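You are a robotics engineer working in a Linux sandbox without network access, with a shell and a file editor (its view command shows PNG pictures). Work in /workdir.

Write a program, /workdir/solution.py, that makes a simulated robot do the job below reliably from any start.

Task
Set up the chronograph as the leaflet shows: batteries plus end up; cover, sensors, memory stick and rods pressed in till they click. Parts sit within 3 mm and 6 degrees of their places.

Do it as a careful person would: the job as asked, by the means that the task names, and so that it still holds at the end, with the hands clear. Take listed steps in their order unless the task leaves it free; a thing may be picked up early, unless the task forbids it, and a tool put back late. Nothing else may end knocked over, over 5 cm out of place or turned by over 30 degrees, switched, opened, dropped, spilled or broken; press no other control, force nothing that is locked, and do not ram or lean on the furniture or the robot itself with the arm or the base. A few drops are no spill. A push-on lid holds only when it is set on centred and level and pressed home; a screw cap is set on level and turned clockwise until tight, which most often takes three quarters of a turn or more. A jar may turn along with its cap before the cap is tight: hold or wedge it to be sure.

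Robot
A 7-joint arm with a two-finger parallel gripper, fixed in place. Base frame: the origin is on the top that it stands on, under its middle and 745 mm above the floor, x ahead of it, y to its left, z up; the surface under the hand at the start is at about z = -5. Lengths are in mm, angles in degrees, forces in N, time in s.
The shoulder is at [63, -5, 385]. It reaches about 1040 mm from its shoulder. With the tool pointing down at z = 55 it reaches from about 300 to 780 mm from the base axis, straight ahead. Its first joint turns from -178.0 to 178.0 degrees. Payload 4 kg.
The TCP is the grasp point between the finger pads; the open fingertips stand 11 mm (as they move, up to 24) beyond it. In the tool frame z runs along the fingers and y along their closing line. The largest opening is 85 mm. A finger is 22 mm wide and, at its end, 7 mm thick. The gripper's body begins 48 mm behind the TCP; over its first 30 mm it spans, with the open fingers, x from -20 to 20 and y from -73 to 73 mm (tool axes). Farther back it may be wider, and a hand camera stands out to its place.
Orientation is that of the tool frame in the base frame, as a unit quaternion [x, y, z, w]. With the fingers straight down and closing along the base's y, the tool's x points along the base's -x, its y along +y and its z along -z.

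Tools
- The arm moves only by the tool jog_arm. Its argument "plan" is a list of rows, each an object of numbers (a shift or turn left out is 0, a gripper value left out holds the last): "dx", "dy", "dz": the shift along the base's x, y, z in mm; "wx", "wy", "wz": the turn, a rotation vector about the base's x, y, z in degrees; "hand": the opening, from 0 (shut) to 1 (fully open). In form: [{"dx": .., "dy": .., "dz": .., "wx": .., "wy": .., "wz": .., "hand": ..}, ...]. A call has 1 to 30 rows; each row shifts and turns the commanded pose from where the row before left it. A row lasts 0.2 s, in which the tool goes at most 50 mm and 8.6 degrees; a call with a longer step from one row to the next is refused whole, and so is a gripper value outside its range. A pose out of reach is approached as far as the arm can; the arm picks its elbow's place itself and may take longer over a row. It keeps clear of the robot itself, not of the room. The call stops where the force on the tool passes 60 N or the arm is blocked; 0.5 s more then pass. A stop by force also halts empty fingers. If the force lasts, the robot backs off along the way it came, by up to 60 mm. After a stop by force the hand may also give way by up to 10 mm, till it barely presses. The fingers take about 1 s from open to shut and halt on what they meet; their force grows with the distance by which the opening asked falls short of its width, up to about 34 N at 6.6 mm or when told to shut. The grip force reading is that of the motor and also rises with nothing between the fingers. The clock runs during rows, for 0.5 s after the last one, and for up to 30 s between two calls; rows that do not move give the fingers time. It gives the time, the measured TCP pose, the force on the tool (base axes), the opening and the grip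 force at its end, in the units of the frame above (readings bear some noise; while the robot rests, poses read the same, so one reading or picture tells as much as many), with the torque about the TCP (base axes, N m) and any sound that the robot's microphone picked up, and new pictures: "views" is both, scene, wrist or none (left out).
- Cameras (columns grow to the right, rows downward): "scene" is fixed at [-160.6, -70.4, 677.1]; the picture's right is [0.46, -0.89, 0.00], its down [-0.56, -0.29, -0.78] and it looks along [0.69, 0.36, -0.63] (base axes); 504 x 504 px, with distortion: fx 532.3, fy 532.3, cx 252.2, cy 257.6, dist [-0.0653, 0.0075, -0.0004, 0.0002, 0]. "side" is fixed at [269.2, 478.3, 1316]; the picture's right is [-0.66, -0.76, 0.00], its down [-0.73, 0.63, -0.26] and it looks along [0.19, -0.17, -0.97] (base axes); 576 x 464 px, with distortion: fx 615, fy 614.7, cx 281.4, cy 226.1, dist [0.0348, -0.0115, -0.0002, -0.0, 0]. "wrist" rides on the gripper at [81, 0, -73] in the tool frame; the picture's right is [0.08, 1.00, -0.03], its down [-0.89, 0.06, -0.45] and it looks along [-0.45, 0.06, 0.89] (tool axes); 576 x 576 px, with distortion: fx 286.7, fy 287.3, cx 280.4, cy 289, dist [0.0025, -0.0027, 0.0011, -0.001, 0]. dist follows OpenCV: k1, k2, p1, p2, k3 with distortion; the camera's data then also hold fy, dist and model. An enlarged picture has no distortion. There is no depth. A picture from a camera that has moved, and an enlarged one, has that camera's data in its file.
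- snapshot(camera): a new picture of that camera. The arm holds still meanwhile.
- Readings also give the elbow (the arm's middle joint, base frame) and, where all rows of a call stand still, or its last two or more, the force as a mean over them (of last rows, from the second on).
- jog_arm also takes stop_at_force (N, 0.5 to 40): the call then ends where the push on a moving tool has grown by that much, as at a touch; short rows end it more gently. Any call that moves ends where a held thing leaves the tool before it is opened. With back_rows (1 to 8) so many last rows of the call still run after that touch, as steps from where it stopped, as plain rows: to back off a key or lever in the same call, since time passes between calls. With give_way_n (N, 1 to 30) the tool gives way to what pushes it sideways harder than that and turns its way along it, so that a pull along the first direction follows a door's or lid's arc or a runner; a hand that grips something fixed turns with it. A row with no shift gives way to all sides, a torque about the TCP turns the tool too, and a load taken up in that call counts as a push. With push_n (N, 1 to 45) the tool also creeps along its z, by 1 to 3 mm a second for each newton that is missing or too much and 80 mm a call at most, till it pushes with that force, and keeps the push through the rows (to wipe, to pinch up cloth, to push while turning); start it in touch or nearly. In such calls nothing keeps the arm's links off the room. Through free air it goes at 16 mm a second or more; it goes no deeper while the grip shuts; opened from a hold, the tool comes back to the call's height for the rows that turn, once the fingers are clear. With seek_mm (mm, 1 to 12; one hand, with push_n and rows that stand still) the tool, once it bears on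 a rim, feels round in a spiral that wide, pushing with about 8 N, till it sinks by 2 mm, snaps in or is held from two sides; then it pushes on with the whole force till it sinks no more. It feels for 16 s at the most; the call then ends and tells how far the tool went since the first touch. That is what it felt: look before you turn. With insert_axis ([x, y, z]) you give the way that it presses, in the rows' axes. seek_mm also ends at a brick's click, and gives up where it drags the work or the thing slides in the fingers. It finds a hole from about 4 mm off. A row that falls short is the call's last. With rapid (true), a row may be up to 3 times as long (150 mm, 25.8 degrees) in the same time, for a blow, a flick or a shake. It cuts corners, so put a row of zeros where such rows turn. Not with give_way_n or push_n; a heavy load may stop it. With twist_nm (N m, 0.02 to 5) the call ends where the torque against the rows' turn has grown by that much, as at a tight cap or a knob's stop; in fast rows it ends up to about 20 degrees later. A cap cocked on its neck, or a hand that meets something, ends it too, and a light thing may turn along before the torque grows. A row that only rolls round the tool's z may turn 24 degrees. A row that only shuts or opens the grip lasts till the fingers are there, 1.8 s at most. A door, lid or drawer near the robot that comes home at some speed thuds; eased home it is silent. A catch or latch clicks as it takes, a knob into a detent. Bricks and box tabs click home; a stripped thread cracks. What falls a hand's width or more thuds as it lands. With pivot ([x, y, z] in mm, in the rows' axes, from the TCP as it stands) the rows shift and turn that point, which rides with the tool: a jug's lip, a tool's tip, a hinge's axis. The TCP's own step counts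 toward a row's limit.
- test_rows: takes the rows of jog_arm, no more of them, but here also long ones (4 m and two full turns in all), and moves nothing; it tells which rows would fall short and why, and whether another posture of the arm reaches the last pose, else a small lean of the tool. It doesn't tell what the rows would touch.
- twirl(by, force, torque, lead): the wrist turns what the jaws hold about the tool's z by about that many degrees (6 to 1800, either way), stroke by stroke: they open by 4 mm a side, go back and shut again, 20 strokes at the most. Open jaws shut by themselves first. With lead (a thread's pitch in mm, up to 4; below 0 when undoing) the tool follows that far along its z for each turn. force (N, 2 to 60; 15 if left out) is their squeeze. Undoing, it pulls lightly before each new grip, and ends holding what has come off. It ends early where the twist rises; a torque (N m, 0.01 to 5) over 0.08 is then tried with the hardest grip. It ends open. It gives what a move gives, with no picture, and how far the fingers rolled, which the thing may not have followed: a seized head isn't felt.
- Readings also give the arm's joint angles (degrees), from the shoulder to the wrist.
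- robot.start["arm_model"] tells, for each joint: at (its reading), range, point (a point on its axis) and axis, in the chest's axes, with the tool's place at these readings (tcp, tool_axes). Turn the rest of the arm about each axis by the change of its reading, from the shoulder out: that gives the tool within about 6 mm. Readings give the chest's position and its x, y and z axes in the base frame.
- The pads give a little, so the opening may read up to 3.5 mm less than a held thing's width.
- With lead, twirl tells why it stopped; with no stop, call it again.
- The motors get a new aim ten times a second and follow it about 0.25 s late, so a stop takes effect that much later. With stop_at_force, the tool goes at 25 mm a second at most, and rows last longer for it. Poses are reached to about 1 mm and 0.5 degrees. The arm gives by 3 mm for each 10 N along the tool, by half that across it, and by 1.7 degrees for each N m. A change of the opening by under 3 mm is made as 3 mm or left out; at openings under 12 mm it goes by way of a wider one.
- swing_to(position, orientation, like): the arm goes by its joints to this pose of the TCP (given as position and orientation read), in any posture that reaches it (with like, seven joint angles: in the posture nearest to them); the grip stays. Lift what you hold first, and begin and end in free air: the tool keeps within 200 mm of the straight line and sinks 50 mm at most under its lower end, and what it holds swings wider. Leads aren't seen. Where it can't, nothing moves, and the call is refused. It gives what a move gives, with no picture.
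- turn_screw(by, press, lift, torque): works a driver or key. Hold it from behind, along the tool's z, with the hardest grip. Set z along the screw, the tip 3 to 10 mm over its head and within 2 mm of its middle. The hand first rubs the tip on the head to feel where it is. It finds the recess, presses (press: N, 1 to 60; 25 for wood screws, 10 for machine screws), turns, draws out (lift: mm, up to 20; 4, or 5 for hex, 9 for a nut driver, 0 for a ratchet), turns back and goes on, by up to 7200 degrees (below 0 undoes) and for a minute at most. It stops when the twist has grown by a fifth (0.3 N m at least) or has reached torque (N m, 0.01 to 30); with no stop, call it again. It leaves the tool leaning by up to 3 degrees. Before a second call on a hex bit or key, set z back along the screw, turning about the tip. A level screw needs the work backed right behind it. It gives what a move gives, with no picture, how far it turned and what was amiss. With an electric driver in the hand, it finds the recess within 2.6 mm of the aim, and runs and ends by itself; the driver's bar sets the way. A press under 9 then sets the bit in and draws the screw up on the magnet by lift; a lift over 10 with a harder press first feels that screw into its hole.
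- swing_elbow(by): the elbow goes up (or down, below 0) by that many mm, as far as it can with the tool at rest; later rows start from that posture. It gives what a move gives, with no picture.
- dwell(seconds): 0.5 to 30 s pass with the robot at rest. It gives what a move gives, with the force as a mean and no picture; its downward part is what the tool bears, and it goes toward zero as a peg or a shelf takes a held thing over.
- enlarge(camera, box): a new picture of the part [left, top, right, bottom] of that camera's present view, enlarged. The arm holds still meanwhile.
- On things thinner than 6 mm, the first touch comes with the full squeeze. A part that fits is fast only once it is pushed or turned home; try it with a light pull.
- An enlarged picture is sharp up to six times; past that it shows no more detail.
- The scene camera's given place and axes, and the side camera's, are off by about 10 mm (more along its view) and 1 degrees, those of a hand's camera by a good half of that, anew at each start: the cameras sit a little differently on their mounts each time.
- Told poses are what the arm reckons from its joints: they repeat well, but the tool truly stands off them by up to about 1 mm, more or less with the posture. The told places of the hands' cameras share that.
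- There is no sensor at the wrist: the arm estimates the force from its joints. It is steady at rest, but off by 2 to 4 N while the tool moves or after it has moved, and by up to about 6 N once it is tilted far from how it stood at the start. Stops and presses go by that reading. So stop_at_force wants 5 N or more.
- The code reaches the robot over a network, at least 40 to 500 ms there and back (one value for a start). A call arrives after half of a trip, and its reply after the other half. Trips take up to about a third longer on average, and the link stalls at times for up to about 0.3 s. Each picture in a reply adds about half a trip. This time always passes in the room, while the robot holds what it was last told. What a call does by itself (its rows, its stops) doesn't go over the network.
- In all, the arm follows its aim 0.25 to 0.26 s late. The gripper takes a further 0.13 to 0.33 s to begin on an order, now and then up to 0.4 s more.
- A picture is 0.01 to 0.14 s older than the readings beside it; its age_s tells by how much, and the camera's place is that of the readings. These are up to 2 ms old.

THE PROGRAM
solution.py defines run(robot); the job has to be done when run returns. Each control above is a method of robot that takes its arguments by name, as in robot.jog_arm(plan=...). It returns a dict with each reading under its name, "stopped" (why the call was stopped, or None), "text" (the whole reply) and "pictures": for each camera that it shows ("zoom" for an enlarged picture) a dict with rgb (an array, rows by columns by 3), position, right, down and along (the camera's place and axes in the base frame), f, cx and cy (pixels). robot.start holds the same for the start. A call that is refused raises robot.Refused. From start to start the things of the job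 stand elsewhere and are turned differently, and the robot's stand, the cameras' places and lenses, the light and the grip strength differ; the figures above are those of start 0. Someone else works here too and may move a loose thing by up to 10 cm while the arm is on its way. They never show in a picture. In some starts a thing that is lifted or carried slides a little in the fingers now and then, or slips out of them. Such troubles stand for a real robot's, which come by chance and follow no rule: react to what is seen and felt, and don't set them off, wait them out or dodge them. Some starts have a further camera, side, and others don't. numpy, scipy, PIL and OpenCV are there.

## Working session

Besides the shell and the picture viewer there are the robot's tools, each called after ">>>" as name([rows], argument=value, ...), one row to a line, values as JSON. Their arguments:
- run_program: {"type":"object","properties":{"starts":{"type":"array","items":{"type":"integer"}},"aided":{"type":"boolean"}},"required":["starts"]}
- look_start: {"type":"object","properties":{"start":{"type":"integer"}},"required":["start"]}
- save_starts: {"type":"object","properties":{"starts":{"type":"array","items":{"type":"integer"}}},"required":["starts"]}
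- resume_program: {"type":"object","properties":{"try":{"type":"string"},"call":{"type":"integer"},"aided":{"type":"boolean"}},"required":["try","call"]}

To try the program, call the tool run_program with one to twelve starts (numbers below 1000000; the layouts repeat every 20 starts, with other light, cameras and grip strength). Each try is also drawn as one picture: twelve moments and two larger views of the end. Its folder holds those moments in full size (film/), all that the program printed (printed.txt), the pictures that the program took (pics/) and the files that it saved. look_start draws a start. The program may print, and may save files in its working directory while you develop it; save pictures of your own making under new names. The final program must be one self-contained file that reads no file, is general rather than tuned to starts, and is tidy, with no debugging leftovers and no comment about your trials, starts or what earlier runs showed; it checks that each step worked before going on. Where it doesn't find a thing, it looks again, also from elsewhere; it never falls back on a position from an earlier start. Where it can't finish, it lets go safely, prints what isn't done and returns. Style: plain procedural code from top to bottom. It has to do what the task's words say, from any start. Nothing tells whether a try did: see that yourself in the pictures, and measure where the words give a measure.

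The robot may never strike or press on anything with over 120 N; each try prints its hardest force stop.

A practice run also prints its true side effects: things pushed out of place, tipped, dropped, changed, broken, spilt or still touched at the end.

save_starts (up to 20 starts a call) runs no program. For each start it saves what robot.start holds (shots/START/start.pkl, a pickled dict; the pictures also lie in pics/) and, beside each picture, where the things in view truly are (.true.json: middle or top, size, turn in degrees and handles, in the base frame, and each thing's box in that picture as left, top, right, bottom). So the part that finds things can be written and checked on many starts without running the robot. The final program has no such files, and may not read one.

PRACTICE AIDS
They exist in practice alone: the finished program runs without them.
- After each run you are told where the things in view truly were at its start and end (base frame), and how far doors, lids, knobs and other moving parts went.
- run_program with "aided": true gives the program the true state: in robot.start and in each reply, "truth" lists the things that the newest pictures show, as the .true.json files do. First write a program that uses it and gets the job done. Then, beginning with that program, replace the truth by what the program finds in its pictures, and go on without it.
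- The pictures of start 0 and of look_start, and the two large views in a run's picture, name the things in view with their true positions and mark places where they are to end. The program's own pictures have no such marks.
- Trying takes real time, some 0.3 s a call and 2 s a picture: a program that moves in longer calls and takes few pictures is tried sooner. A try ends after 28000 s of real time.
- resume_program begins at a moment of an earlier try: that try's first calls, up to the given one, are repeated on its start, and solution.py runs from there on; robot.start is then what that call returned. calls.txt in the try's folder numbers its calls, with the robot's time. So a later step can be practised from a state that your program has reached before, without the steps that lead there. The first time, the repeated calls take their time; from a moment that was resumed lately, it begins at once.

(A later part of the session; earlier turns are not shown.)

```bash
cd /workdir && wc -l src/*.py && cat build.py && cat src/a_core.py src/b_arm.py
```

```text
  170 src/a_core.py
  264 src/b_arm.py
  322 src/c_fit.py
  354 src/d_find.py
  141 src/e_work.py
  360 src/f_job.py
 1611 total
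import sys,glob,re
src=''.join(open(f).read() for f in sorted(glob.glob('src/*.py')))
src=re.sub(r'(?m)^(\s*)#D ',r'\1',src) if sys.argv[1:] else re.sub(r'(?m)^ *#D .*\n','',src)
open('solution.py','w').write((src+''.join(open(f'dev/{a}.py').read() for a in sys.argv[1:])).rstrip()+'\n')
compile(open('solution.py').read(),'solution.py','exec')
"""Sets up the chronograph: batteries, cover, sensors, memory stick, rods, light screens.

Poses are 4x4 matrices in the base frame (mm, degrees). A thing's frame lies at its middle.
The kit's measures are nominal ones; its true scale is measured on the chronograph base.
"""
from itertools import islice

import cv2
import numpy as np
from scipy.optimize import least_squares
from scipy.spatial import ConvexHull
from scipy.spatial.transform import Rotation

# ---------------------------------------------------------------- the kit and the robot

SIZE = {
    "base": (300, 110, 36), "block": (110, 220, 24), "leaflet": (404, 294, 2),
    "battery": (14, 14, 50), "cover": (97, 35, 31), "green sensor": (30, 36, 30),
    "red sensor": (30, 36, 30), "stick": (18, 9, 46), "rod": (12, 12, 146), "screen": (40, 112, 14),
}
# For each part, in the leaflet's order: its seats on the base; the height over the table of its foot when seated,
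# of the rim that it enters and of what it passes over; the height of the fingertips on it; whether it clicks.
STEPS = {
    "battery": {"seats": [(-30, 22), (0, 22), (30, 22)], "foot": 12, "rim": 41, "over": 41, "hold": 34, "clicks": 0},
    "cover": {"seats": [(0, 22)], "foot": 36, "rim": 41, "over": 62, "hold": 10, "clicks": 1},
    "green sensor": {"seats": [(-115, 0)], "foot": 23, "rim": 36, "over": 36, "hold": 17, "clicks": 1},
    "red sensor": {"seats": [(115, 0)], "foot": 23, "rim": 36, "over": 36, "hold": 17, "clicks": 1},
    "stick": {"seats": [(55, -30)], "foot": 24, "rim": 36, "over": 36, "hold": 24, "clicks": 1},
    "rod": {"seats": [(x, y) for x in (-115, 115) for y in (-38, 38)],
            "foot": 12, "rim": 36, "over": 36, "hold": 96, "clicks": 1},
    "screen": {"seats": [(-115, 0), (115, 0)], "foot": 141.5, "rim": 157, "over": 158, "hold": 2, "clicks": 0},
}
# What stands in the parts block: x, y, and how deep.
IN_BLOCK = [("stick", 27.5, -82.5, 12)] + [("rod", -27.5, y, 20) for y in (-82.5, -27.5, 27.5, 82.5)]
ROUND = ("battery", "rod")

SHOULDER = np.array([60.0, 0.0, 384.7])
UPPER_ARM, FOREARM, HAND = 420.8, 314.4, 309.5
JOINT_LOW = np.array([-168, -40, -168, 14, -165, -112, -162])
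JOINT_HIGH = np.array([168, 120, 168, 142, 165, 112, 162])
STIFFNESS = 2.6  # of the arm along the tool, N per mm; twice that across it
POLE, POLE_HEAD = np.array([-45.0, 170.0]), np.array([-12.0, 130.0, 800.0])
STAND = [  # middle and size of the robot's plate, foot and column
    ((15, 43.5, 88), (210, 345, 28)), ((0, 0, 38), (226, 130, 76)), ((0, 0, 38), (130, 226, 76)),
    ((0, 0, 38), (185, 185, 76)), ((60, 0, 270), (96, 96, 340)),
]

job = {}  # what is known right now: the robot, its last readings, the camera, the things


# ---------------------------------------------------------------- poses

def shift(x=0.0, y=0.0, z=0.0):
    """A shift; arrays of lengths give an array of poses."""
    pose = np.tile(np.eye(4), np.shape(x + y + z) + (1, 1))
    pose[..., 0, 3], pose[..., 1, 3], pose[..., 2, 3] = x, y, z
    return pose


def turn(axis, degrees):
    """A turn about x, y or z; an array of angles gives an array of poses."""
    angle = np.radians(degrees)
    i, j = {"x": (1, 2), "y": (2, 0), "z": (0, 1)}[axis]
    pose = np.tile(np.eye(4), np.shape(angle) + (1, 1))
    pose[..., i, i] = pose[..., j, j] = np.cos(angle)
    pose[..., j, i] = np.sin(angle)
    pose[..., i, j] = -np.sin(angle)
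    return pose


def nudge(six):
    """The pose made of a shift and a rotation vector."""
    pose = shift(*six[:3])
    pose[:3, :3] = cv2.Rodrigues(np.radians(np.asarray(six[3:6], float)))[0]
    return pose


def gap(a, b):
    """The shift and the rotation vector, in base axes, that lead from pose a to pose b."""
    rotation = Rotation.from_matrix(b[:3, :3] @ a[:3, :3].T)
    return np.r_[b[:3, 3] - a[:3, 3], rotation.as_rotvec(degrees=True)]


def moved(pose, six):
    """The pose shifted, and turned about its own origin, in base axes."""
    return shift(*pose[:3, 3]) @ nudge(six) @ shift(*-pose[:3, 3]) @ pose


def apply(pose, points):
    return np.asarray(points) @ np.swapaxes(pose[..., :3, :3], -1, -2) + pose[..., None, :3, 3]


def length(vectors):
    return np.linalg.norm(vectors, axis=-1)


def unit(vectors):
    return vectors / np.maximum(length(vectors), 1e-9)[..., None]


def sin(degrees):
    return np.sin(np.radians(degrees))


def cos(degrees):
    return np.cos(np.radians(degrees))


def bearing(vector):
    return np.degrees(np.arctan2(vector[..., 1], vector[..., 0]))


def downward(heading, tilt=0.0):
    """The tool pointing down, its camera toward heading, its fingers swung that way by tilt."""
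    return turn("z", heading) @ turn("x", 180) @ turn("y", tilt)


def size_of(kind):
    return np.array(SIZE[kind], float) * job["leaflet scale" if kind == "leaflet" else "scale"]


def corners(kind):
    return grid((-0.5, 0.5), (-0.5, 0.5), (-0.5, 0.5)).T * size_of(kind)


def foot(kind, pose):
    """The height of a thing's lowest point."""
    rise, size = np.abs(pose[2, :3]), size_of(kind)
    return pose[2, 3] - (np.r_[length(rise[:2]), 0, rise[2]] if kind in ROUND else rise) @ size / 2


def new_thing(kind, pose=None, on=None, depth=0.0):
    """Lists a thing. on is what it stands in, depth how deep; it is lost while its place isn't known."""
    thing = {"kind": kind, "pose": shift() if pose is None else pose, "on": on, "depth": depth, "lost": pose is None}
    job["things"].append(thing)
    return thing


def known():
    """The things that rest at known places."""
    return [thing for thing in job["things"] if not (thing["on"] or thing)["lost"] and thing is not job["held"]]


def riders(thing):
    return [other for other in job["things"] if other["on"] is thing and other is not job["held"]]


def put(thing, pose):
    """Notes a thing's new pose; what stands on it goes along."""
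    for rider in riders(thing):
        rider["pose"] = pose @ np.linalg.inv(thing["pose"]) @ rider["pose"]
    thing.update(pose=pose, lost=False)


def claim(kind, pose):
    """Widens the work area, the part of the table that the kit takes up, by a thing."""
    job["ground"] += list(apply(pose, corners(kind) * [1, kind != "leaflet", 1])[:, :2])
    job["area"] = ConvexHull(job["ground"]).equations


def outside(points):
    """How far points lie outside the work area."""
    return np.maximum(0, (points[..., :2] @ job["area"][:, :2].T + job["area"][:, 2]).max(-1))


def grid(*choices):
    """Every combination of the choices, as one array for each."""
    return np.reshape(np.meshgrid(*choices), (len(choices), -1))


# ---------------------------------------------------------------- the arm's postures

def upper_arm(q):
    return shift(*SHOULDER) @ turn("z", q[..., 0]) @ turn("y", q[..., 1]) @ shift(0, -11.8, UPPER_ARM)


def forearm(q):
    return upper_arm(q) @ turn("z", -q[..., 2]) @ turn("y", q[..., 3]) @ shift(0, 12.8, FOREARM)


def tool_at(q):
    return forearm(q) @ turn("z", -q[..., 4]) @ turn("y", q[..., 5]) @ turn("z", 180 - q[..., 6]) @ shift(z=HAND)


def postures(poses):
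    """Joint angles (pose, elbow place, wrist side, joint) that reach the poses; NaN where none do."""
    wrist = (poses[:, :3, 3] - HAND * poses[:, :3, 2] - SHOULDER)[:, None]
    roll = np.radians([0, -15, 15, -30, 30, -45, 45, -65, 65])
    q = np.zeros((len(poses), len(roll), 7))
    a, b = 2 * UPPER_ARM * FOREARM, -23.6 * FOREARM * np.sin(roll)
    c = length(wrist) ** 2 - UPPER_ARM ** 2 - FOREARM ** 2 - 303.1 + 302.1 * np.cos(roll)
    with np.errstate(invalid="ignore"):
        bend = np.arctan2(b, a) + np.arccos(c / np.hypot(a, b))
        ahead = FOREARM * np.sin(bend) * np.cos(roll) - 12.8 * np.sin(roll)
        aside = FOREARM * np.sin(bend) * np.sin(roll) + 12.8 * np.cos(roll) - 11.8
        out = np.sqrt(length(wrist[..., :2]) ** 2 - aside ** 2)
    q[..., 0] = bearing(wrist) - np.degrees(np.arctan2(aside, out))
    q[..., 1] = np.degrees(np.arctan2(out, wrist[..., 2]) - np.arctan2(ahead, UPPER_ARM + FOREARM * np.cos(bend)))
    q[..., 2], q[..., 3] = -np.degrees(roll), np.degrees(bend)
    m = np.swapaxes(forearm(q)[..., :3, :3], -1, -2) @ (poses @ turn("z", 180))[:, None, :3, :3]
    q[..., 4] = -bearing(m[..., 2])
    q[..., 5] = np.degrees(np.arccos(np.clip(m[..., 2, 2], -1, 1)))
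    q[..., 6] = -np.degrees(np.arctan2(m[..., 2, 1], -m[..., 2, 0]))
    flipped = q * [1, 1, 1, 1, 1, -1, 1] + [0, 0, 0, 0, 180, 0, 180]
    return (np.stack([q, flipped], axis=2) + 180) % 360 - 180


def pole_gap(q):
    """How far the arm's links stay off the camera pole."""
    elbow, wrist = upper_arm(q)[..., :3, 3], forearm(q)[..., :3, 3]
    points = np.array([a + share * (elbow - a) for a in (SHOULDER, wrist) for share in (0, 0.25, 0.5, 0.75, 1)])
    return np.minimum(length(points[..., :2] - POLE).min(0) - 90, length(elbow - POLE_HEAD) - 112)


def awkwardness(q):
    """A cost that grows near the joints' ends, the pole and singular postures; infinite beyond them."""
    margin, pole = np.minimum(q - JOINT_LOW, JOINT_HIGH - q), pole_gap(q)
    cost = ((np.maximum(0, 1 - margin / [20, 20, 20, 8, 20, 15, 20]) ** 2).sum(-1)
            + ((q / [400, 400, 70, 1000, 130, 300, 260]) ** 2).sum(-1) + 2 * np.maximum(0, 1 - pole / 30) ** 2
            + 3 * np.exp(-(q[..., 5] / 18) ** 2) * np.sin(np.radians(q[..., 4])) ** 2)
    return np.where((margin.min(-1) > 0) & (pole > 0), cost, np.inf)


def best_postures(ways):
    """For ways (way, step, 4, 4): the cost of the best posture that follows each, and its joints at step 0."""
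    first = last = postures(ways[:, 0])
    cost = awkwardness(first)
    for step in range(1, ways.shape[1]):
        q = postures(ways[:, step])
        q = np.where((length(q - last) < length(q[:, :, ::-1] - last))[..., None], q, q[:, :, ::-1])
        cost = np.maximum(cost, awkwardness(q) + np.nan_to_num(length(q - last) / 70) ** 2)
        last = q
    cost, each = cost.reshape(len(ways), -1), np.arange(len(ways))
    best = cost.argmin(1)
    return cost[each, best], first.reshape(len(ways), -1, 7)[each, best]


# ---------------------------------------------------------------- keeping clear

def fingertip(opening):
    """How far the fingertips stand beyond the TCP."""
    return 11 + 0.935 * (np.sqrt(57.1 ** 2 - (opening / 2 - 4.9) ** 2) - 43)


def hand_balls(opening):
    """Balls (x, y, z, radius) in the tool frame that fill the hand, its camera and the wrist."""
    half, tip = opening / 2, fingertip(opening)
    side = [(x, half + 4, tip - back, 4.5) for x in (-7, 7) for back in (4, 12)]
    side += [(x, half + out, tip - back, radius) for x in (-6, 6)
             for out, back, radius in ((7, 22, 7.5), (7, 33, 7.5), (18, 48, 13))]
    side += [(0, 28 + 0.72 * half, tip - 66, 19), (0, 48 + 0.15 * half, -68, 16), (0, 22, -72, 22),
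             (62, 25, -152, 26), (-43, 8, -92, 12), (-43, 8, -111, 12)]
    middle = [(0, 0, -68, 20), (0, 0, -112, 43), (0, 0, -150, 46), (0, 0, -195, 45), (0, 0, -245, 48),
              (0, 0, -305, 64), (84, 0, -80, 26), (58, 0, -108, 18)]
    return np.vstack([side, np.array(side) * [1, -1, 1, 1], middle])


def part_balls(kind):
    """Balls that fill a part, in its own frame."""
    size = size_of(kind)
    radius = size.min() / 2
    spread = [np.linspace(radius - s / 2, s / 2 - radius, int(np.ceil(s / max(2 * radius, 20)))) for s in size]
    middles = grid(*spread).T
    return np.c_[middles, np.full(len(middles), 1.2 * radius)]


def moving_balls():
    """The balls of the hand as it is, and of what it holds."""
    balls = [hand_balls(job["opening"])]
    if job["held"]:
        load = part_balls(job["held"]["kind"])
        balls.append(np.c_[apply(job["in hand"], load[:, :3]), load[:, 3]])
    return np.vstack(balls)


def clearance(poses, balls, without=()):
    """For each pose: how far the balls stay off everything, and how far off what is easily upset."""
    points, radii = apply(poses, balls[:, :3]), balls[:, 3]
    firm = points[..., 2] - job["table"]
    walls = np.maximum(135 - outside(points), 550 - length(points[..., :2] - SHOULDER[:2]))
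    touchy = np.minimum(walls, length(points[..., :2] - POLE) - 36)
    boxes = [(shift(*middle), np.array(size), 3) for middle, size in STAND]
    for thing in known():
        kind = thing["kind"]
        if kind == "leaflet":
            boxes.append((thing["pose"] @ shift(z=-100), size_of(kind) + [0, 0, 200], 6))
        elif not any(thing is other for other in without):
            boxes.append((thing["pose"], size_of(kind), 0 if kind in ("base", "block") else 1.5))
    for pose, size, pad in boxes:
        beyond = np.abs((points - pose[:3, 3]) @ pose[:3, :3]) - size / 2
        distance = length(np.maximum(beyond, 0)) + np.minimum(beyond.max(-1), 0) - pad
        if pad:
            touchy = np.minimum(touchy, distance)
        else:
            firm = np.minimum(firm, distance)
    return (np.minimum(firm, touchy) - radii).min(-1), (touchy - radii).min(-1)


def way_costs(ways, balls, without=(), margin=0.8):
    """The cost of each way (way, step, 4, 4) for the hand, and the joints to begin it with."""
    cost, joints = best_postures(ways)
    fine = np.flatnonzero(np.isfinite(cost))
    if len(fine):
        steps = ways[fine]
        between = [share * steps[:, 1:] + (1 - share) * steps[:, :-1] for share in (0.25, 0.5, 0.75)]
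        room, easy = clearance(np.concatenate([steps] + between, axis=1), balls, without)
        cost[fine] += np.where(room.min(1) > margin, 3 * np.maximum(0, 1 - easy.min(1) / 16) ** 2, np.inf)
    return cost, joints


# ---------------------------------------------------------------- moving

def note(reply):
    """Keeps the readings of a reply."""
    job["tool"] = shift(*reply["position"])
    job["tool"][:3, :3] = Rotation.from_quat(reply["orientation"]).as_matrix()
    job["joints"] = np.array(reply["joint angles"], float)
    job["force"] = np.array(reply["contact_force"], float)
    job["opening"] = float(np.clip(reply["gripper_width"], 0, 85))
    heard = " ".join(row for row in reply["text"].splitlines() if row.startswith("heard"))
    job["clicks"] += heard.count("snap") + heard.count("click") - heard.count("pop")
    return reply


def jog(steps, **options):
    plan = [dict(zip(("dx", "dy", "dz", "wx", "wy", "wz"), map(float, step))) for step in steps]
    return note(job["robot"].jog_arm(plan=plan, **options))


def glide(pose, step=20.0, rest=1, **options):
    """Goes straight to a pose, step mm a row. Tells whether it got there unstopped."""
    way = gap(job["tool"], pose)
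    count = min(30 - rest, int(max(length(way[:3]) / step, length(way[3:]) / 5)) + 1)
    return not jog([way / count] * count + [np.zeros(6)] * rest, **options)["stopped"]


def set_opening(opening):
    """Sets the fingers. A change too small for the gripper is made by way of a wider opening."""
    detour = [opening + 8] if opening > 0 and 0.8 < abs(opening - job["opening"]) < 3.5 else []
    for width in detour + [opening]:
        note(job["robot"].jog_arm(plan=[{"hand": float(np.clip(width / 85, 0, 1))}]))


def drawn_back(q, way):
    """The posture near q, well within reach, with the tool shifted that way."""
    pose = shift(*way) @ tool_at(q)
    wrist = pose[:3, 3] - HAND * pose[:3, 2] - SHOULDER
    farthest = np.sqrt(max((730 - length(way) / 10) ** 2 - wrist[2] ** 2, 1.0))
    pose[:2, 3] += unit(wrist[:2]) * np.clip(length(wrist[:2]), 260 + way[2] / 3, farthest) - wrist[:2]
    options = postures(pose[None]).reshape(-1, 7)
    costs = np.nan_to_num(length(options - q) / 30) + awkwardness(options)
    return options[costs.argmin()] if np.isfinite(costs.min()) else q


def swings_clear(a, b, balls, ends, wanted):
    """Whether the hand has the wanted room on the swing from posture a to b; near the ends less will do."""
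    q = np.linspace(a, b, int(np.abs(b - a).max() / 2) + 8)
    poses = tool_at(q)
    need = np.min([room + wanted / 180 * length(poses[:, :3, 3] - place) for place, room in ends], axis=0)
    return (np.all(clearance(poses, balls)[0] > np.minimum(need, wanted))
            and pole_gap(q).min() > min(0, pole_gap(a) - 1))


def swing(q, pose):
    """Swings to a posture, in pieces that each keep near a straight line."""
    line_of_tool = tool_at(np.linspace(job["joints"], q, 21))[:, :3, 3]
    bulge = line_of_tool - np.linspace(line_of_tool[0], line_of_tool[-1], 21)
    if length(bulge).max() > 130 or line_of_tool[:, 2].min() < line_of_tool[[0, -1], 2].min() - 30:
        half_way = (job["joints"] + q) / 2
        return swing(half_way, tool_at(half_way)) and swing(q, pose)
    note(job["robot"].swing_to(position=pose[:3, 3].tolist(), like=q.tolist(),
                               orientation=Rotation.from_matrix(pose[:3, :3]).as_quat().tolist()))
    return length(gap(job["tool"], pose)) < 4 and not dropped()


def routes(start, goal):
    """Yields lists of postures by which the hand can swing from start to goal, the shortest first."""
    balls = moving_balls()
    ends = [(end[:3, 3], clearance(end, balls)[0] - 2) for end in (tool_at(start), tool_at(goal))]
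    if swings_clear(start, goal, balls, ends, 22):
        yield []
    for wanted in (22, 8, 1):
        exits = []
        for q in (start, goal):
            sideways = ([0, 0], -3 * tool_at(q)[:2, 2], unit(SHOULDER[:2] - tool_at(q)[:2, 3]))
            stops = [drawn_back(q, by * unit(np.r_[side, 1])) for by in (40, 90, 150, 220, 300) for side in sideways]
            exits.append([[]] + [[stop] for stop in stops if swings_clear(q, stop, balls, ends, wanted)])
        for i, j in sorted(np.ndindex(len(exits[0]), len(exits[1])), key=sum):
            if swings_clear(*(exits[0][i] or [start]), *(exits[1][j] or [goal]), balls, ends, wanted):
                yield exits[0][i] + exits[1][j]


def travel(pose, q):
    """Takes the hand, with what it holds, over everything to a pose. Tells whether it got there."""
    for passed_over in (0, 4, 20):
        for stops in islice(routes(job["joints"], q), passed_over, passed_over + 1):
            try:
                return all(swing(stop, tool_at(stop)) for stop in stops) and swing(q, pose)
            except job["robot"].Refused:
                break
        else:
            break
    #D log('!! no route', job['joints'], q)
    return False


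def go_to_one(poses, extra=0.0):
    """Travels to the handiest of some poses in free air; extra is a further cost of each."""
    cost, joints = way_costs(poses[:, None], moving_balls(), margin=25)
    return first_reached(poses, cost + extra, joints) is not None


def first_reached(poses, cost, joints):
    """Tries the cheapest poses in turn, and gives the index of the one that the hand got to."""
    cost = cost + np.nan_to_num(np.abs(joints - job["joints"]).max(-1)) / 400
    for index in np.argsort(cost)[:6]:
        if np.isfinite(cost[index]) and not dropped() and travel(poses[index], joints[index]):
            return index
    return None


def dropped():
    """Whether the part that should be in the hand has left it."""
    return job["held"] is not None and job["opening"] < size_of(job["held"]["kind"]).min() - 3


def viewing(point, heading, tilt, distance):
    """Tool poses from which the camera looks at a point: straight, or past what the hand holds."""
    poses = downward(heading, tilt)
    eye = poses @ job["mount"] @ turn("x", 25 if job["held"] else 0)
    poses[..., :3, 3] = point - eye[..., :3, 3] - np.asarray(distance)[..., None] * eye[..., :3, 2]
    return poses
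```

```bash
cd /workdir && cat src/e_work.py
```

```text
# ---------------------------------------------------------------- choosing a grip

def alike(kind):
    """The turns that leave a part looking the same."""
    return turn("z", np.arange(0, 360, 15 if kind in ROUND else 180))


def seat_pose(kind, seat):
    place = np.array([*seat, STEPS[kind]["foot"] - 18 + SIZE[kind][2] / 2]) * job["scale"]
    return job["base"]["pose"] @ shift(*place)


def way_in(kind, mark):
    """How far above its seat a part is when its foot is level with the rim, or with what it passes over."""
    return (STEPS[kind][mark] - STEPS[kind]["foot"]) * job["scale"]


def taking_ways(part, tools):
    lifted = shift(z=part["depth"] + 8) @ tools
    return np.stack([tools @ shift(z=-65), tools, lifted, lifted @ shift(z=-40)], axis=1)


def setting_ways(tools, height):
    above = shift(z=height + 12) @ tools
    return np.stack([above @ shift(z=-35), above, tools, tools @ shift(z=-60)], axis=1)


def resting_frame(part):
    """The turn of a part's frame that puts z on the face that is up now."""
    frames = alike(part["kind"])[:, None] @ np.array([shift(), turn("y", 90), turn("x", 90), turn("x", 180)])
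    return max(frames.reshape(-1, 4, 4), key=lambda frame: round((part["pose"] @ frame)[2, 2], 6))


def righting_frames(part):
    """The turns of a part's frame that put z on a face to bring up next: its top if one grip can, else an end."""
    up = resting_frame(part)[:3, 2]
    if up[2] < -0.7 or abs(up[1]) > 0.7 and size_of(part["kind"])[0] > 70:
        return turn("y", np.array([90, -90]))
    return [shift()]


def grips(part, frame, rough):
    """The grips from the z side of a frame on a part, as arrays: cost, the tool's pose, the part's width and the
    opening to come with. Rough grips are for tight places: they are shallow, off the middle or askew."""
    kind, pose = part["kind"], part["pose"] @ frame
    size, ends_up = np.abs(size_of(kind) @ frame[:3, :3]), frame[2, 2] > 0.9
    if kind in ROUND:
        size = np.where(np.abs(frame[2, :3]) > 0.9, size_of(kind)[2], size_of(kind)[0])
    sides = np.arange(0, 360, 15 if kind in ROUND and ends_up and not rough else 90)
    if rough:
        side, tilt, end, skew, lean, play = grid(sides, range(-40, 51, 10), (0, -1, 1), range(-42, 43, 14),
                                                 range(-24, 25, 12), (6,))
    else:
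        side, tilt, end, skew, lean, play = grid(sides, range(-55, 56, 5), (0,) if kind in ROUND else (0, -1, 1),
                                                 (0,), (0,), (12, 6))
    width, long = np.where(side % 180 == 90, size[:2, None], size[1::-1, None])
    end = end * np.maximum(rough * np.minimum(long / 2 - 18, 35), 7)
    hold = STEPS[kind]["hold"] * job["scale"] if ends_up else 0
    if rough:
        hold = size[2] - (13 if kind in ROUND else 10) - width / 2 * abs(sin(lean))
    inset = np.minimum(7.0, (size[2] - hold) / 2)
    height = hold + inset * cos(tilt) + (3 if rough else 11) * abs(sin(tilt)) - size[2] / 2
    standing = pose[2, 2] > 0.8
    if not rough and not standing:  # the pads' lowest corner reaches down beside the lying part
        end = np.sign((pose @ turn("z", side))[:, 2, 0]) * (np.maximum(1.2 - long / 2, long / 2 - 20) + 11 * cos(tilt))
        height, inset = size[2] / 6 - 11 * abs(sin(tilt)), 0
    spot = pose @ turn("z", side) @ shift(end, 0, height)
    tools = spot @ turn("z", skew) @ turn("x", lean) @ downward(0, tilt)
    opening = (width + 22 * abs(sin(skew))) / cos(skew) + 20 * abs(sin(lean)) + play
    lowest = (tools[:, 2, 3] + inset * tools[:, 2, 2] - 11 * abs(tools[:, 2, 0])
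              - (opening / 2 + 7) * abs(tools[:, 2, 1]))
    too_low = np.maximum(0, foot(kind, part["pose"]) + 1.6 - lowest)
    tools = tools @ shift(z=inset - fingertip(np.minimum(width, 85)) + too_low / np.minimum(tools[:, 2, 2], -0.5))
    slant = np.maximum(abs(tilt), np.degrees(np.arcsin(np.minimum(abs(tools[:, 2, 0]), 1))))
    cost = slant / 15 + (slant / 25) ** 2 + np.sqrt(abs(end)) / 3 + (skew / 16) ** 2 + (lean / 10) ** 2 + 18 / play
    usable = ((abs(spot[:, 2, 1]) < (0.14 if kind in ROUND else 0.7)) & (tools[:, 2, 2] < -0.5) & (opening < 85)
              & (width < 43 * job["scale"]) & ((lean == 0) | (too_low < 3)) & (standing * tilt > -41))
    return [values[usable] for values in (cost, tools, width, np.ceil(opening))]


def takings(part, frame, rough, margin=0.8):
    """The grips, their costs raised by those of the ways to them, and the joints to begin each with."""
    costs, tools, widths, openings = grips(part, frame, rough)
    joints = np.zeros((len(costs), 7))
    for opening in np.unique(openings):
        these = openings == opening
        cost, joints[these] = way_costs(taking_ways(part, tools[these]), hand_balls(opening), [part], margin)
        costs[these] += cost
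    return costs, tools, widths, openings, joints


def plans(part, seat):
    """Ways to take a part, the best first. Those that don't let it go straight to its seat count as dear."""
    kind, found, upright = part["kind"], [], part["pose"][2, 2] > 0.99
    for margin, rough in [(margin, rough) for margin in (0.8, -3) for rough in (False, True)[:1 + (not part["on"])]]:
        if any(plan["cost"] < 18 or margin < 0 or not upright for plan in found):
            break
        for frame in [resting_frame(part)] if rough else righting_frames(part):
            costs, tools, widths, openings, joints = takings(part, frame, rough, margin)
            eyes = (tools @ shift(z=-65) @ job["mount"])[:, :3, 3]
            costs += sum(~unhidden(eyes, corner[None], part) for corner in apply(part["pose"], corners(kind) / 2.5))
            setting, direct = {}, frame[2, 2] > 0.9 and not rough
            for i in np.argsort(costs):
                if not costs[i] < min([plan["cost"] for plan in found] + [np.inf]) + 1.5:
                    break
                grip = np.linalg.inv(part["pose"]) @ tools[i]
                key = tuple(np.round(grip[2] if kind in ROUND else grip.ravel(), 2))
                if key not in setting and direct:
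                    ways = setting_ways(seat_pose(kind, seat) @ alike(kind) @ grip, way_in(kind, "over"))
                    setting[key] = way_costs(ways, hand_balls(widths[i] + 9), [part])[0].min()
                found.append({"cost": costs[i] + min(setting.get(key, 15), 15), "tool": tools[i], "joints": joints[i],
                              "width": widths[i], "opening": openings[i], "rough": rough, "direct": direct,
                              "frames": [frame, resting_frame(part)]})
    return sorted(found, key=lambda plan: plan["cost"])


def free_spots(part, frame):
    """Poses of a part on the table, that frame's z up, within easy reach and with room all round; and what it
    would cost to right the part from each."""
    out, azimuth = grid(np.arange(290, 701, 15), np.arange(-100, 101, 2))
    spots = np.c_[SHOULDER[0] + out * cos(azimuth), out * sin(azimuth), 0 * out + job["table"]]
    rest, room = shift(z=-foot(part["kind"], frame.T)) @ frame.T, 150 - 2 * outside(spots)
    for other in known():
        flat = shift(*other["pose"][:3, 3]) @ turn("z", bearing(other["pose"][:, 0]))
        half = np.abs(flat[:3, :3].T @ other["pose"][:3, :3]) @ size_of(other["kind"]) / 2
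        beyond = (np.abs(apply(np.linalg.inv(flat), spots)) - half)[:, :2]
        room = np.minimum(room, length(np.maximum(beyond, 0)))
    room -= length(apply(rest, corners(part["kind"]))[:, :2]).max()
    cost = np.maximum(0, 50 - room) / 8 + np.abs(out - 480) / 150 + length(spots - part["pose"][:3, 3]) / 300
    best = []
    for index in np.argsort(cost + outside(spots) / 10):
        if room[index] > 6 and len(best) < 4 and all(length(spots[index] - spot) > 40 for spot in best):
            best.append(spots[index])
    poses = np.array([shift(*spot) @ turn("z", angle) @ rest for spot in best for angle in range(0, 360, 30)])
    later = np.zeros(len(poses))
    for index, pose in enumerate(poses if frame[2, 2] < 0.9 else ()):
        laid = dict(part, pose=pose, depth=0.0)
        later[index] = min(takings(laid, one, False)[0].min(initial=30) for one in righting_frames(laid))
    return poses, later
```

```bash
cd /workdir && cat src/f_job.py
```

```text
# ---------------------------------------------------------------- checking on things

def close_look(part, pose, span, slack=(8, 8, 0, 0, 0, 8)):
    """The merit and the pose of a part near a pose, in a picture from where the hand is."""
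    top = 25 if part["kind"] == "rod" else 0
    point = apply(scaled(part["kind"], pose), [0, 0, top])[0]
    picture = zoom(point, length(size_of(part["kind"])) / 2 - top + span)
    merit, seen = examine(picture, part, [pose], span, slack)
    #D log('close_look', part['kind'], round(merit, 2), gap(pose, seen))
    return merit, seen


def find_again(thing, point=None):
    """Looks for a thing that may have been moved, or have fallen near point. Tells whether it was found."""
    kind, pictures, loose = thing["kind"], [], thing["kind"] in STEPS and not thing["on"]
    #D log('!! find_again', kind)
    if thing["on"] and not find_again(thing["on"]):
        return False
    if loose and pin_down(thing, thing["pose"][:3, 3]):
        return True
    for _ in range(0 if loose else 2):
        pictures += look_at(thing["pose"][:3, 3], length(size_of(kind)) / 2 + 35, pictures)
        for picture in pictures[-1:]:
            merit, pose = examine(picture, thing, [thing["pose"]], 5 if thing["on"] else 15)
            #D log('   merit', round(merit, 2), gap(thing['pose'], pose))
            if merit > (FAIR if thing["on"] else SURE):
                put(thing, pose)
                return True
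    thing.update(lost=True, on=None, depth=0.0)
    return search_about(thing["pose"][:3, 3] if point is None else point, thing)


def check_in_hand(unsure=False):
    """Measures how the part lies in the fingers, in which it may have slid. Tells whether it shows there."""
    part, believed = job["held"], job["in hand"]
    kind, size = part["kind"], size_of(part["kind"])
    picture = zoom((job["tool"] @ believed)[:3, 3], length(size) / 2 + 8)
    to_camera, down = np.linalg.inv(camera(picture)) @ job["tool"], -job["tool"][2, :3]

    def fit_from(guess, slack):
        """x: a shift and turn, a slide downward, and an error of the camera in judging distance."""
        def lie(x):
            return moved(guess, x[:6] + x[6] * np.r_[down, 0, 0, 0])

        def views(x):
            return [to_camera @ scaled(kind, lie(x)) @ stretch(1 + x[7])]

        x, share, count = fit([picture], part, views, slack, (4, 3, 2, 1.2, 0.8))
        #D DBG['x'] = x
        return share * min(1.0, count / 10), lie(x)

    share, seen = fit_from(believed, (0.3, 0.3, 0.3, 0.3, 0.7, 1, 4, 0.015))
    #D log('   first', round(share, 2), DBG['x'] * [1, 1, 1, 1, 1, 1, 1, 100])
    if unsure or share < 0.6:
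        guesses = [moved(believed, np.r_[sunk * down + [ahead, 0, 0], 0, tipped, 0])
                   for sunk, ahead, tipped in grid((-5, 0, 6, 12), (0, -6, 6), (0, -14, 14)).T]
        fits = [(share + 0.03, seen)] + [fit_from(guess, (4, 1, 4, 2, 10, 4, 0, 0.004)) for guess in guesses]
        share, seen = max(fits, key=lambda one: one[0])
    change = length(apply(seen, corners(kind)) - apply(believed, corners(kind))).max()
    #D log('in_hand', kind, round(share, 2), gap(believed, seen), round(change, 1))
    if share > 0.5 and (kind not in ROUND or change > 1.8):
        job["in hand"] = seen
    return share > 0.5


def check_base(seat):
    """Measures the base anew from where the hand is, most finely at a seat. Tells whether it shows there."""
    base = job["base"]
    spot = apply(scaled("base", base["pose"]), [*seat, 18])[0]
    pictures = [zoom(base["pose"][:3, 3], 170), zoom(spot, 60)]
    pose, share = refine(pictures, base, base["pose"], (3, 3, 0, 0, 0, 1))
    #D log('base', round(share, 2), gap(base['pose'], pose))
    if share > 0.4:
        put(base, refine(pictures[1:], base, pose, (0.5, 0.5, 0, 0, 0, 0), (1, 0.6))[0])
    return share > 0.4


# ---------------------------------------------------------------- taking a part

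def creep(pose, way, distances):
    """Nears a pose from the given side in ever shorter steps. Tells whether nothing was in the way."""
    for distance in distances:
        goal = shift(*distance * np.asarray(way)) @ pose
        step = 5 if length(gap(job["tool"], goal)[:3]) > 20 else 2
        if not glide(goal, step, rest=2, stop_at_force=12):
            return False
    return True


def grasp(part, plan, tool):
    """Goes down to a part, grips it and lifts it. Tells whether it is in the hand."""
    if creep(tool, -tool[:3, 2], (22, 6, 0)):
        #D log('creep err', gap(tool, job['tool']))
        set_opening(0)
        if plan["width"] - 3.5 < job["opening"] < (plan["opening"] - 2 if plan["rough"] else plan["width"] + 2):
            centred = shift(y=-(np.linalg.inv(job["tool"]) @ tool)[1, 3]) @ np.linalg.inv(job["tool"]) @ part["pose"]
            job.update({"held": part, "in hand": centred, "plan": plan})
            glide(shift(z=part["depth"] + 8) @ job["tool"], 5, stop_at_force=35)
            glide(job["tool"] @ shift(z=-40), 10)
            return True
    #D log('!! grasp failed', job['opening'], plan['width'])
    set_opening(plan["opening"])
    glide(tool @ shift(z=-65), 10)
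    return False


def fetch(part, seat):
    """Takes a part up, in a grip that suits its seat. Tells whether that worked."""
    for attempt in range(5):
        options = plans(part, seat)
        #D log('== fetch', part['kind'], seat, [round(p['cost'], 1) for p in options[:3]])
        for plan in options[attempt // 2:][:5] or options:
            set_opening(plan["opening"])
            if travel(plan["tool"] @ shift(z=-65), plan["joints"]):
                merit, pose = close_look(part, part["pose"], 7)
                seen = merit > (FAIR if part["on"] or attempt else SURE)
                grip = np.linalg.inv(part["pose"]) @ plan["tool"]
                part["pose"] = pose if seen else part["pose"]
                tool = part["pose"] @ grip
                cost, _ = way_costs(taking_ways(part, tool[None]), hand_balls(job["opening"]), [part], margin=-4)
                if (seen or attempt) and np.isfinite(cost[0]) and grasp(part, plan, tool):
                    return True
                break
        if not find_again(part):
            return False
    return False


# ---------------------------------------------------------------- setting a part down

def carry_over(goals, height, extra=0.0):
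    """Carries the held part to above the handiest of some poses; gives that one's index, or None."""
    ways = setting_ways(goals @ np.linalg.inv(job["in hand"]), height)
    for margin in (0.8, -1.5):
        cost, joints = way_costs(ways, hand_balls(job["opening"] + 9), [job["held"]], margin)
        index = first_reached(ways[:, 0], cost + extra, joints)
        if index is not None and not dropped():
            return index
    return None


def lower(tool):
    """Lowers the hand toward a pose, and a little past it, till it touches."""
    glide(shift(z=-8) @ tool, 1.5, rest=0, stop_at_force=7)
    #D log('touch', gap(tool, job['tool']))


def above(tool):
    """How much higher than in that pose the hand is."""
    return job["tool"][2, 3] - tool[2, 3]


def ease_off(idle):
    """Rises till the hand hardly presses; idle is the force that it read in free air."""
    for _ in range(4):
        push = job["force"][2] - idle[2]
        if push > 4:
            glide(shift(z=push / STIFFNESS) @ job["tool"], 4)


def let_go():
    """Opens the fingers a little and backs away from the part."""
    part = job["held"]
    part.update(pose=job["tool"] @ job["in hand"], on=None, depth=0.0)
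    set_opening(job["opening"] + 9)
    job["held"] = None
    glide(job["tool"] @ shift(z=-60), 10)


def insert(part, goal):
    """Brings the held part down into its seat, feeling for it if need be. Tells whether it went in."""
    kind, tool, clicks = part["kind"], goal @ np.linalg.inv(job["in hand"]), job["clicks"]
    rim, over, still = way_in(kind, "rim"), way_in(kind, "over"), [np.zeros(6)] * 6
    if creep(tool, (0, 0, 1), (over + 12, over + 6, over + 2)) and not dropped():
        #D log('creep err', gap(shift(z=over + 2) @ tool, job['tool']), 'rim', round(rim, 1))
        idle = job["force"]
        lower(tool)
        if rim - 4 < above(tool) < rim + 7 and not dropped():
            ease_off(idle)
            jog(still, push_n=12, seek_mm=2.5, insert_axis=[0, 0, -1])
            #D log('seek', gap(tool, job['tool']))
        entered = -5 < above(tool) < max(rim - 2.5, 5) or job["clicks"] > clicks
        if entered and above(tool) > 2 and job["clicks"] == clicks and not dropped():
            jog(still, push_n=15, insert_axis=[0, 0, -1])
            #D log('push', gap(tool, job['tool']))
        ease_off(idle)
        if entered and not dropped():
            return True
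    #D log('!! insert failed')
    glide(shift(z=over + 12 - above(tool)) @ job["tool"], 4)
    glide(job["tool"] @ shift(z=-35), 10)
    return False


def set_in(part, seat):
    """Carries the held part to its seat, sets it in and lets go. Tells whether that worked."""
    kind, base = part["kind"], job["base"]
    for attempt in range(4):
        index = carry_over(seat_pose(kind, seat) @ alike(kind), way_in(kind, "over"))
        if index is None:
            return False
        check_in_hand(unsure=attempt > 0)
        if not check_base(seat):
            if not find_again(base):
                return False
            continue
        goal = seat_pose(kind, seat) @ alike(kind)[index]
        if insert(part, goal):
            let_go()
            part.update(pose=goal, on=base, depth=way_in(kind, "over"))
            return True
    return False


def set_down(pose):
    """Lowers the held part toward a pose till it touches, and lets go."""
    tool = pose @ np.linalg.inv(job["in hand"])
    if creep(tool, (0, 0, 1), (12,)):
        idle = job["force"]
        lower(tool)
        ease_off(idle)
    let_go()


def put_aside(part):
    """Sets the held part on a free spot of the table, righted if the grip allows. Tells whether that worked."""
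    for frame in job["plan"]["frames"]:
        spots, later = free_spots(part, frame)
        #D log('!! put_aside', len(spots), frame[:3, 2], later.min(initial=99))
        index = carry_over(spots, 0, later) if len(spots) else None
        if index is not None:
            if not job["plan"]["rough"]:
                check_in_hand()
            set_down(spots[index])
            part["pose"] = spots[index]
            return True
    return False


# ---------------------------------------------------------------- making a part fast

def touch(point, thing):
    """Sets the shut fingers on a thing from above. Gives the tool's pose that would have them at that point,
    or None if there is no way to it, and the force that was read in free air."""
    heading, tilt = grid(bearing(job["tool"][:, 0]) + np.arange(0, 360, 30), (0, 12, -12, 24, -24))
    tools = shift(*point) @ downward(heading, tilt) @ shift(9 * np.sign(tilt), 0, -fingertip(0))
    ways = np.stack([shift(z=40) @ tools, shift(z=2) @ tools], axis=1)
    cost, joints = way_costs(ways, hand_balls(0), [thing])
    set_opening(0)
    index = first_reached(ways[:, 0], cost + abs(tilt) / 6, joints)
    #D log('touch', thing['kind'], index is not None and tilt[index])
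    if index is None:
        return None, None
    creep(tools[index], (0, 0, 1), (20, 14))
    idle = job["force"]
    lower(tools[index])
    return tools[index], idle


def press_home(part):
    """Presses on a part's top, harder and harder, till it clicks or, having no catch, is all the way down.
    Tells whether it went home."""
    catch, clicks, sunk = STEPS[part["kind"]]["clicks"], job["clicks"], np.zeros(6)
    tool, idle = touch(apply(part["pose"], [0, 0, size_of(part["kind"])[2] / 2])[0], part)
    if tool is None:
        return False
    touching = job["tool"]
    for _ in range(16):
        push, proud, drift = job["force"] - idle, above(tool), gap(touching, job["tool"])[:2]
        home = job["clicks"] > clicks if catch else abs(proud) < 2
        if home or proud < -3 or push[2] > (15 if not catch else 38 if proud > 3 else 44):
            break
        step = np.r_[(push[:2] / 3 - 2 * drift).clip(-5, 5), -5.5, 0, 0, 0] / STIFFNESS
        jog([step / 2] * 2 + [np.zeros(6)] * 2)
        sunk += step
    #D log('pressed', gap(tool, job['tool']), job['force'] - idle, home)
    jog([-sunk / 5] * 5)
    glide(shift(z=50) @ tool, 10)
    return home


def sits_right(part):
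    """Whether a picture shows the part in its seat."""
    pictures = []
    for _ in range(4):
        merit, pose = close_look(part, part["pose"], 3, (2, 2, 0, 0, 0, 3))
        off = gap(part["pose"], pose)
        if merit > FAIR and length(off[:3]) < 3 and length(off[3:]) < 6:
            return True
        pictures += look_at(part["pose"][:3, 3], 100, pictures)
    return False


# ---------------------------------------------------------------- the job

def bring(part, seat):
    """Gets a part into its seat, taking it anew as often as need be. Tells whether that worked."""
    kind = part["kind"]
    for _ in range(8):
        if not fetch(part, seat):
            return False
        if job["plan"]["direct"] and not dropped():
            check_in_hand()
            if set_in(part, seat):
                return True
        if not dropped() and not put_aside(part) and not dropped():
            return False
        #D log('!! dropped' if dropped() else 'aside')
        job["held"] = None
        if not find_again(part, np.r_[job["tool"][:2, 3], job["table"]]):
            return False
        for goal in seat_pose(kind, seat) @ alike(kind):
            if np.all(np.abs(gap(goal, part["pose"])) < (4, 4, 7, 5, 5, 8)):
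                part.update(pose=goal, on=job["base"], depth=way_in(kind, "over"))
                return True
    return False


def mount(kind, seat):
    """Takes a loose part of that kind to a seat and makes it fast there. Tells whether that worked."""
    loose = [part for part in job["things"] if part["kind"] == kind and part["on"] is not job["base"]]
    part = max(loose, key=lambda part: abs(length(part["pose"][:2, 3] - SHOULDER[:2]) - 450))
    clicks = job["clicks"]
    for _ in range(3):
        if not bring(part, seat):
            return False
        home = job["clicks"] > clicks or press_home(part) or press_home(part)
        if home and (STEPS[kind]["clicks"] or sits_right(part)):
            #D log('SEATED', kind)
            return True
        #D log('!! NOT SEATED', kind, home)
    return False


def begin(robot):
    job.clear()
    job.update({"robot": robot, "lens": robot.start["pictures"]["wrist"], "camera fix": np.eye(4),
                "scale": 1.0, "leaflet scale": 1.0, "table": -5.0, "things": [], "ground": [np.zeros(2)],
                "area": np.zeros((1, 3)), "held": None, "clicks": 0, "pictures": 0, "slopes": {}})
    note(robot.start)
    job["mount"] = np.linalg.inv(job["tool"]) @ told_camera(job["lens"])
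    glide(shift(z=90) @ job["tool"], 40)


def run(robot):
    begin(robot)
    missing = take_stock()
    #D log('STOCK', missing, job['scale'], job['table'], gap(np.eye(4), job['camera fix'])); [log('  ', t['kind'], t['pose'][:3, 3], round(bearing(t['pose'][:, 0]))) for t in job['things']]
    if missing:
        print(f"Nothing is done: the {missing} was not found.")
        return
    todo = [(kind, seat) for kind, step in STEPS.items()
            for seat in sorted(step["seats"], key=lambda seat: length(seat_pose(kind, seat)[:3, 3] - SHOULDER))]
    while todo and mount(*todo[0]):
        todo.pop(0)
    if job["held"] and not put_aside(job["held"]):
        pose = job["tool"] @ job["in hand"]
        set_down(shift(z=job["table"] - apply(pose, corners(job["held"]["kind"]))[:, 2].min()) @ pose)
    look_at(job["base"]["pose"][:3, 3], 200)
    print("Not done: " + ", ".join(kind for kind, _ in todo) if todo else "The chronograph is set up.")
```

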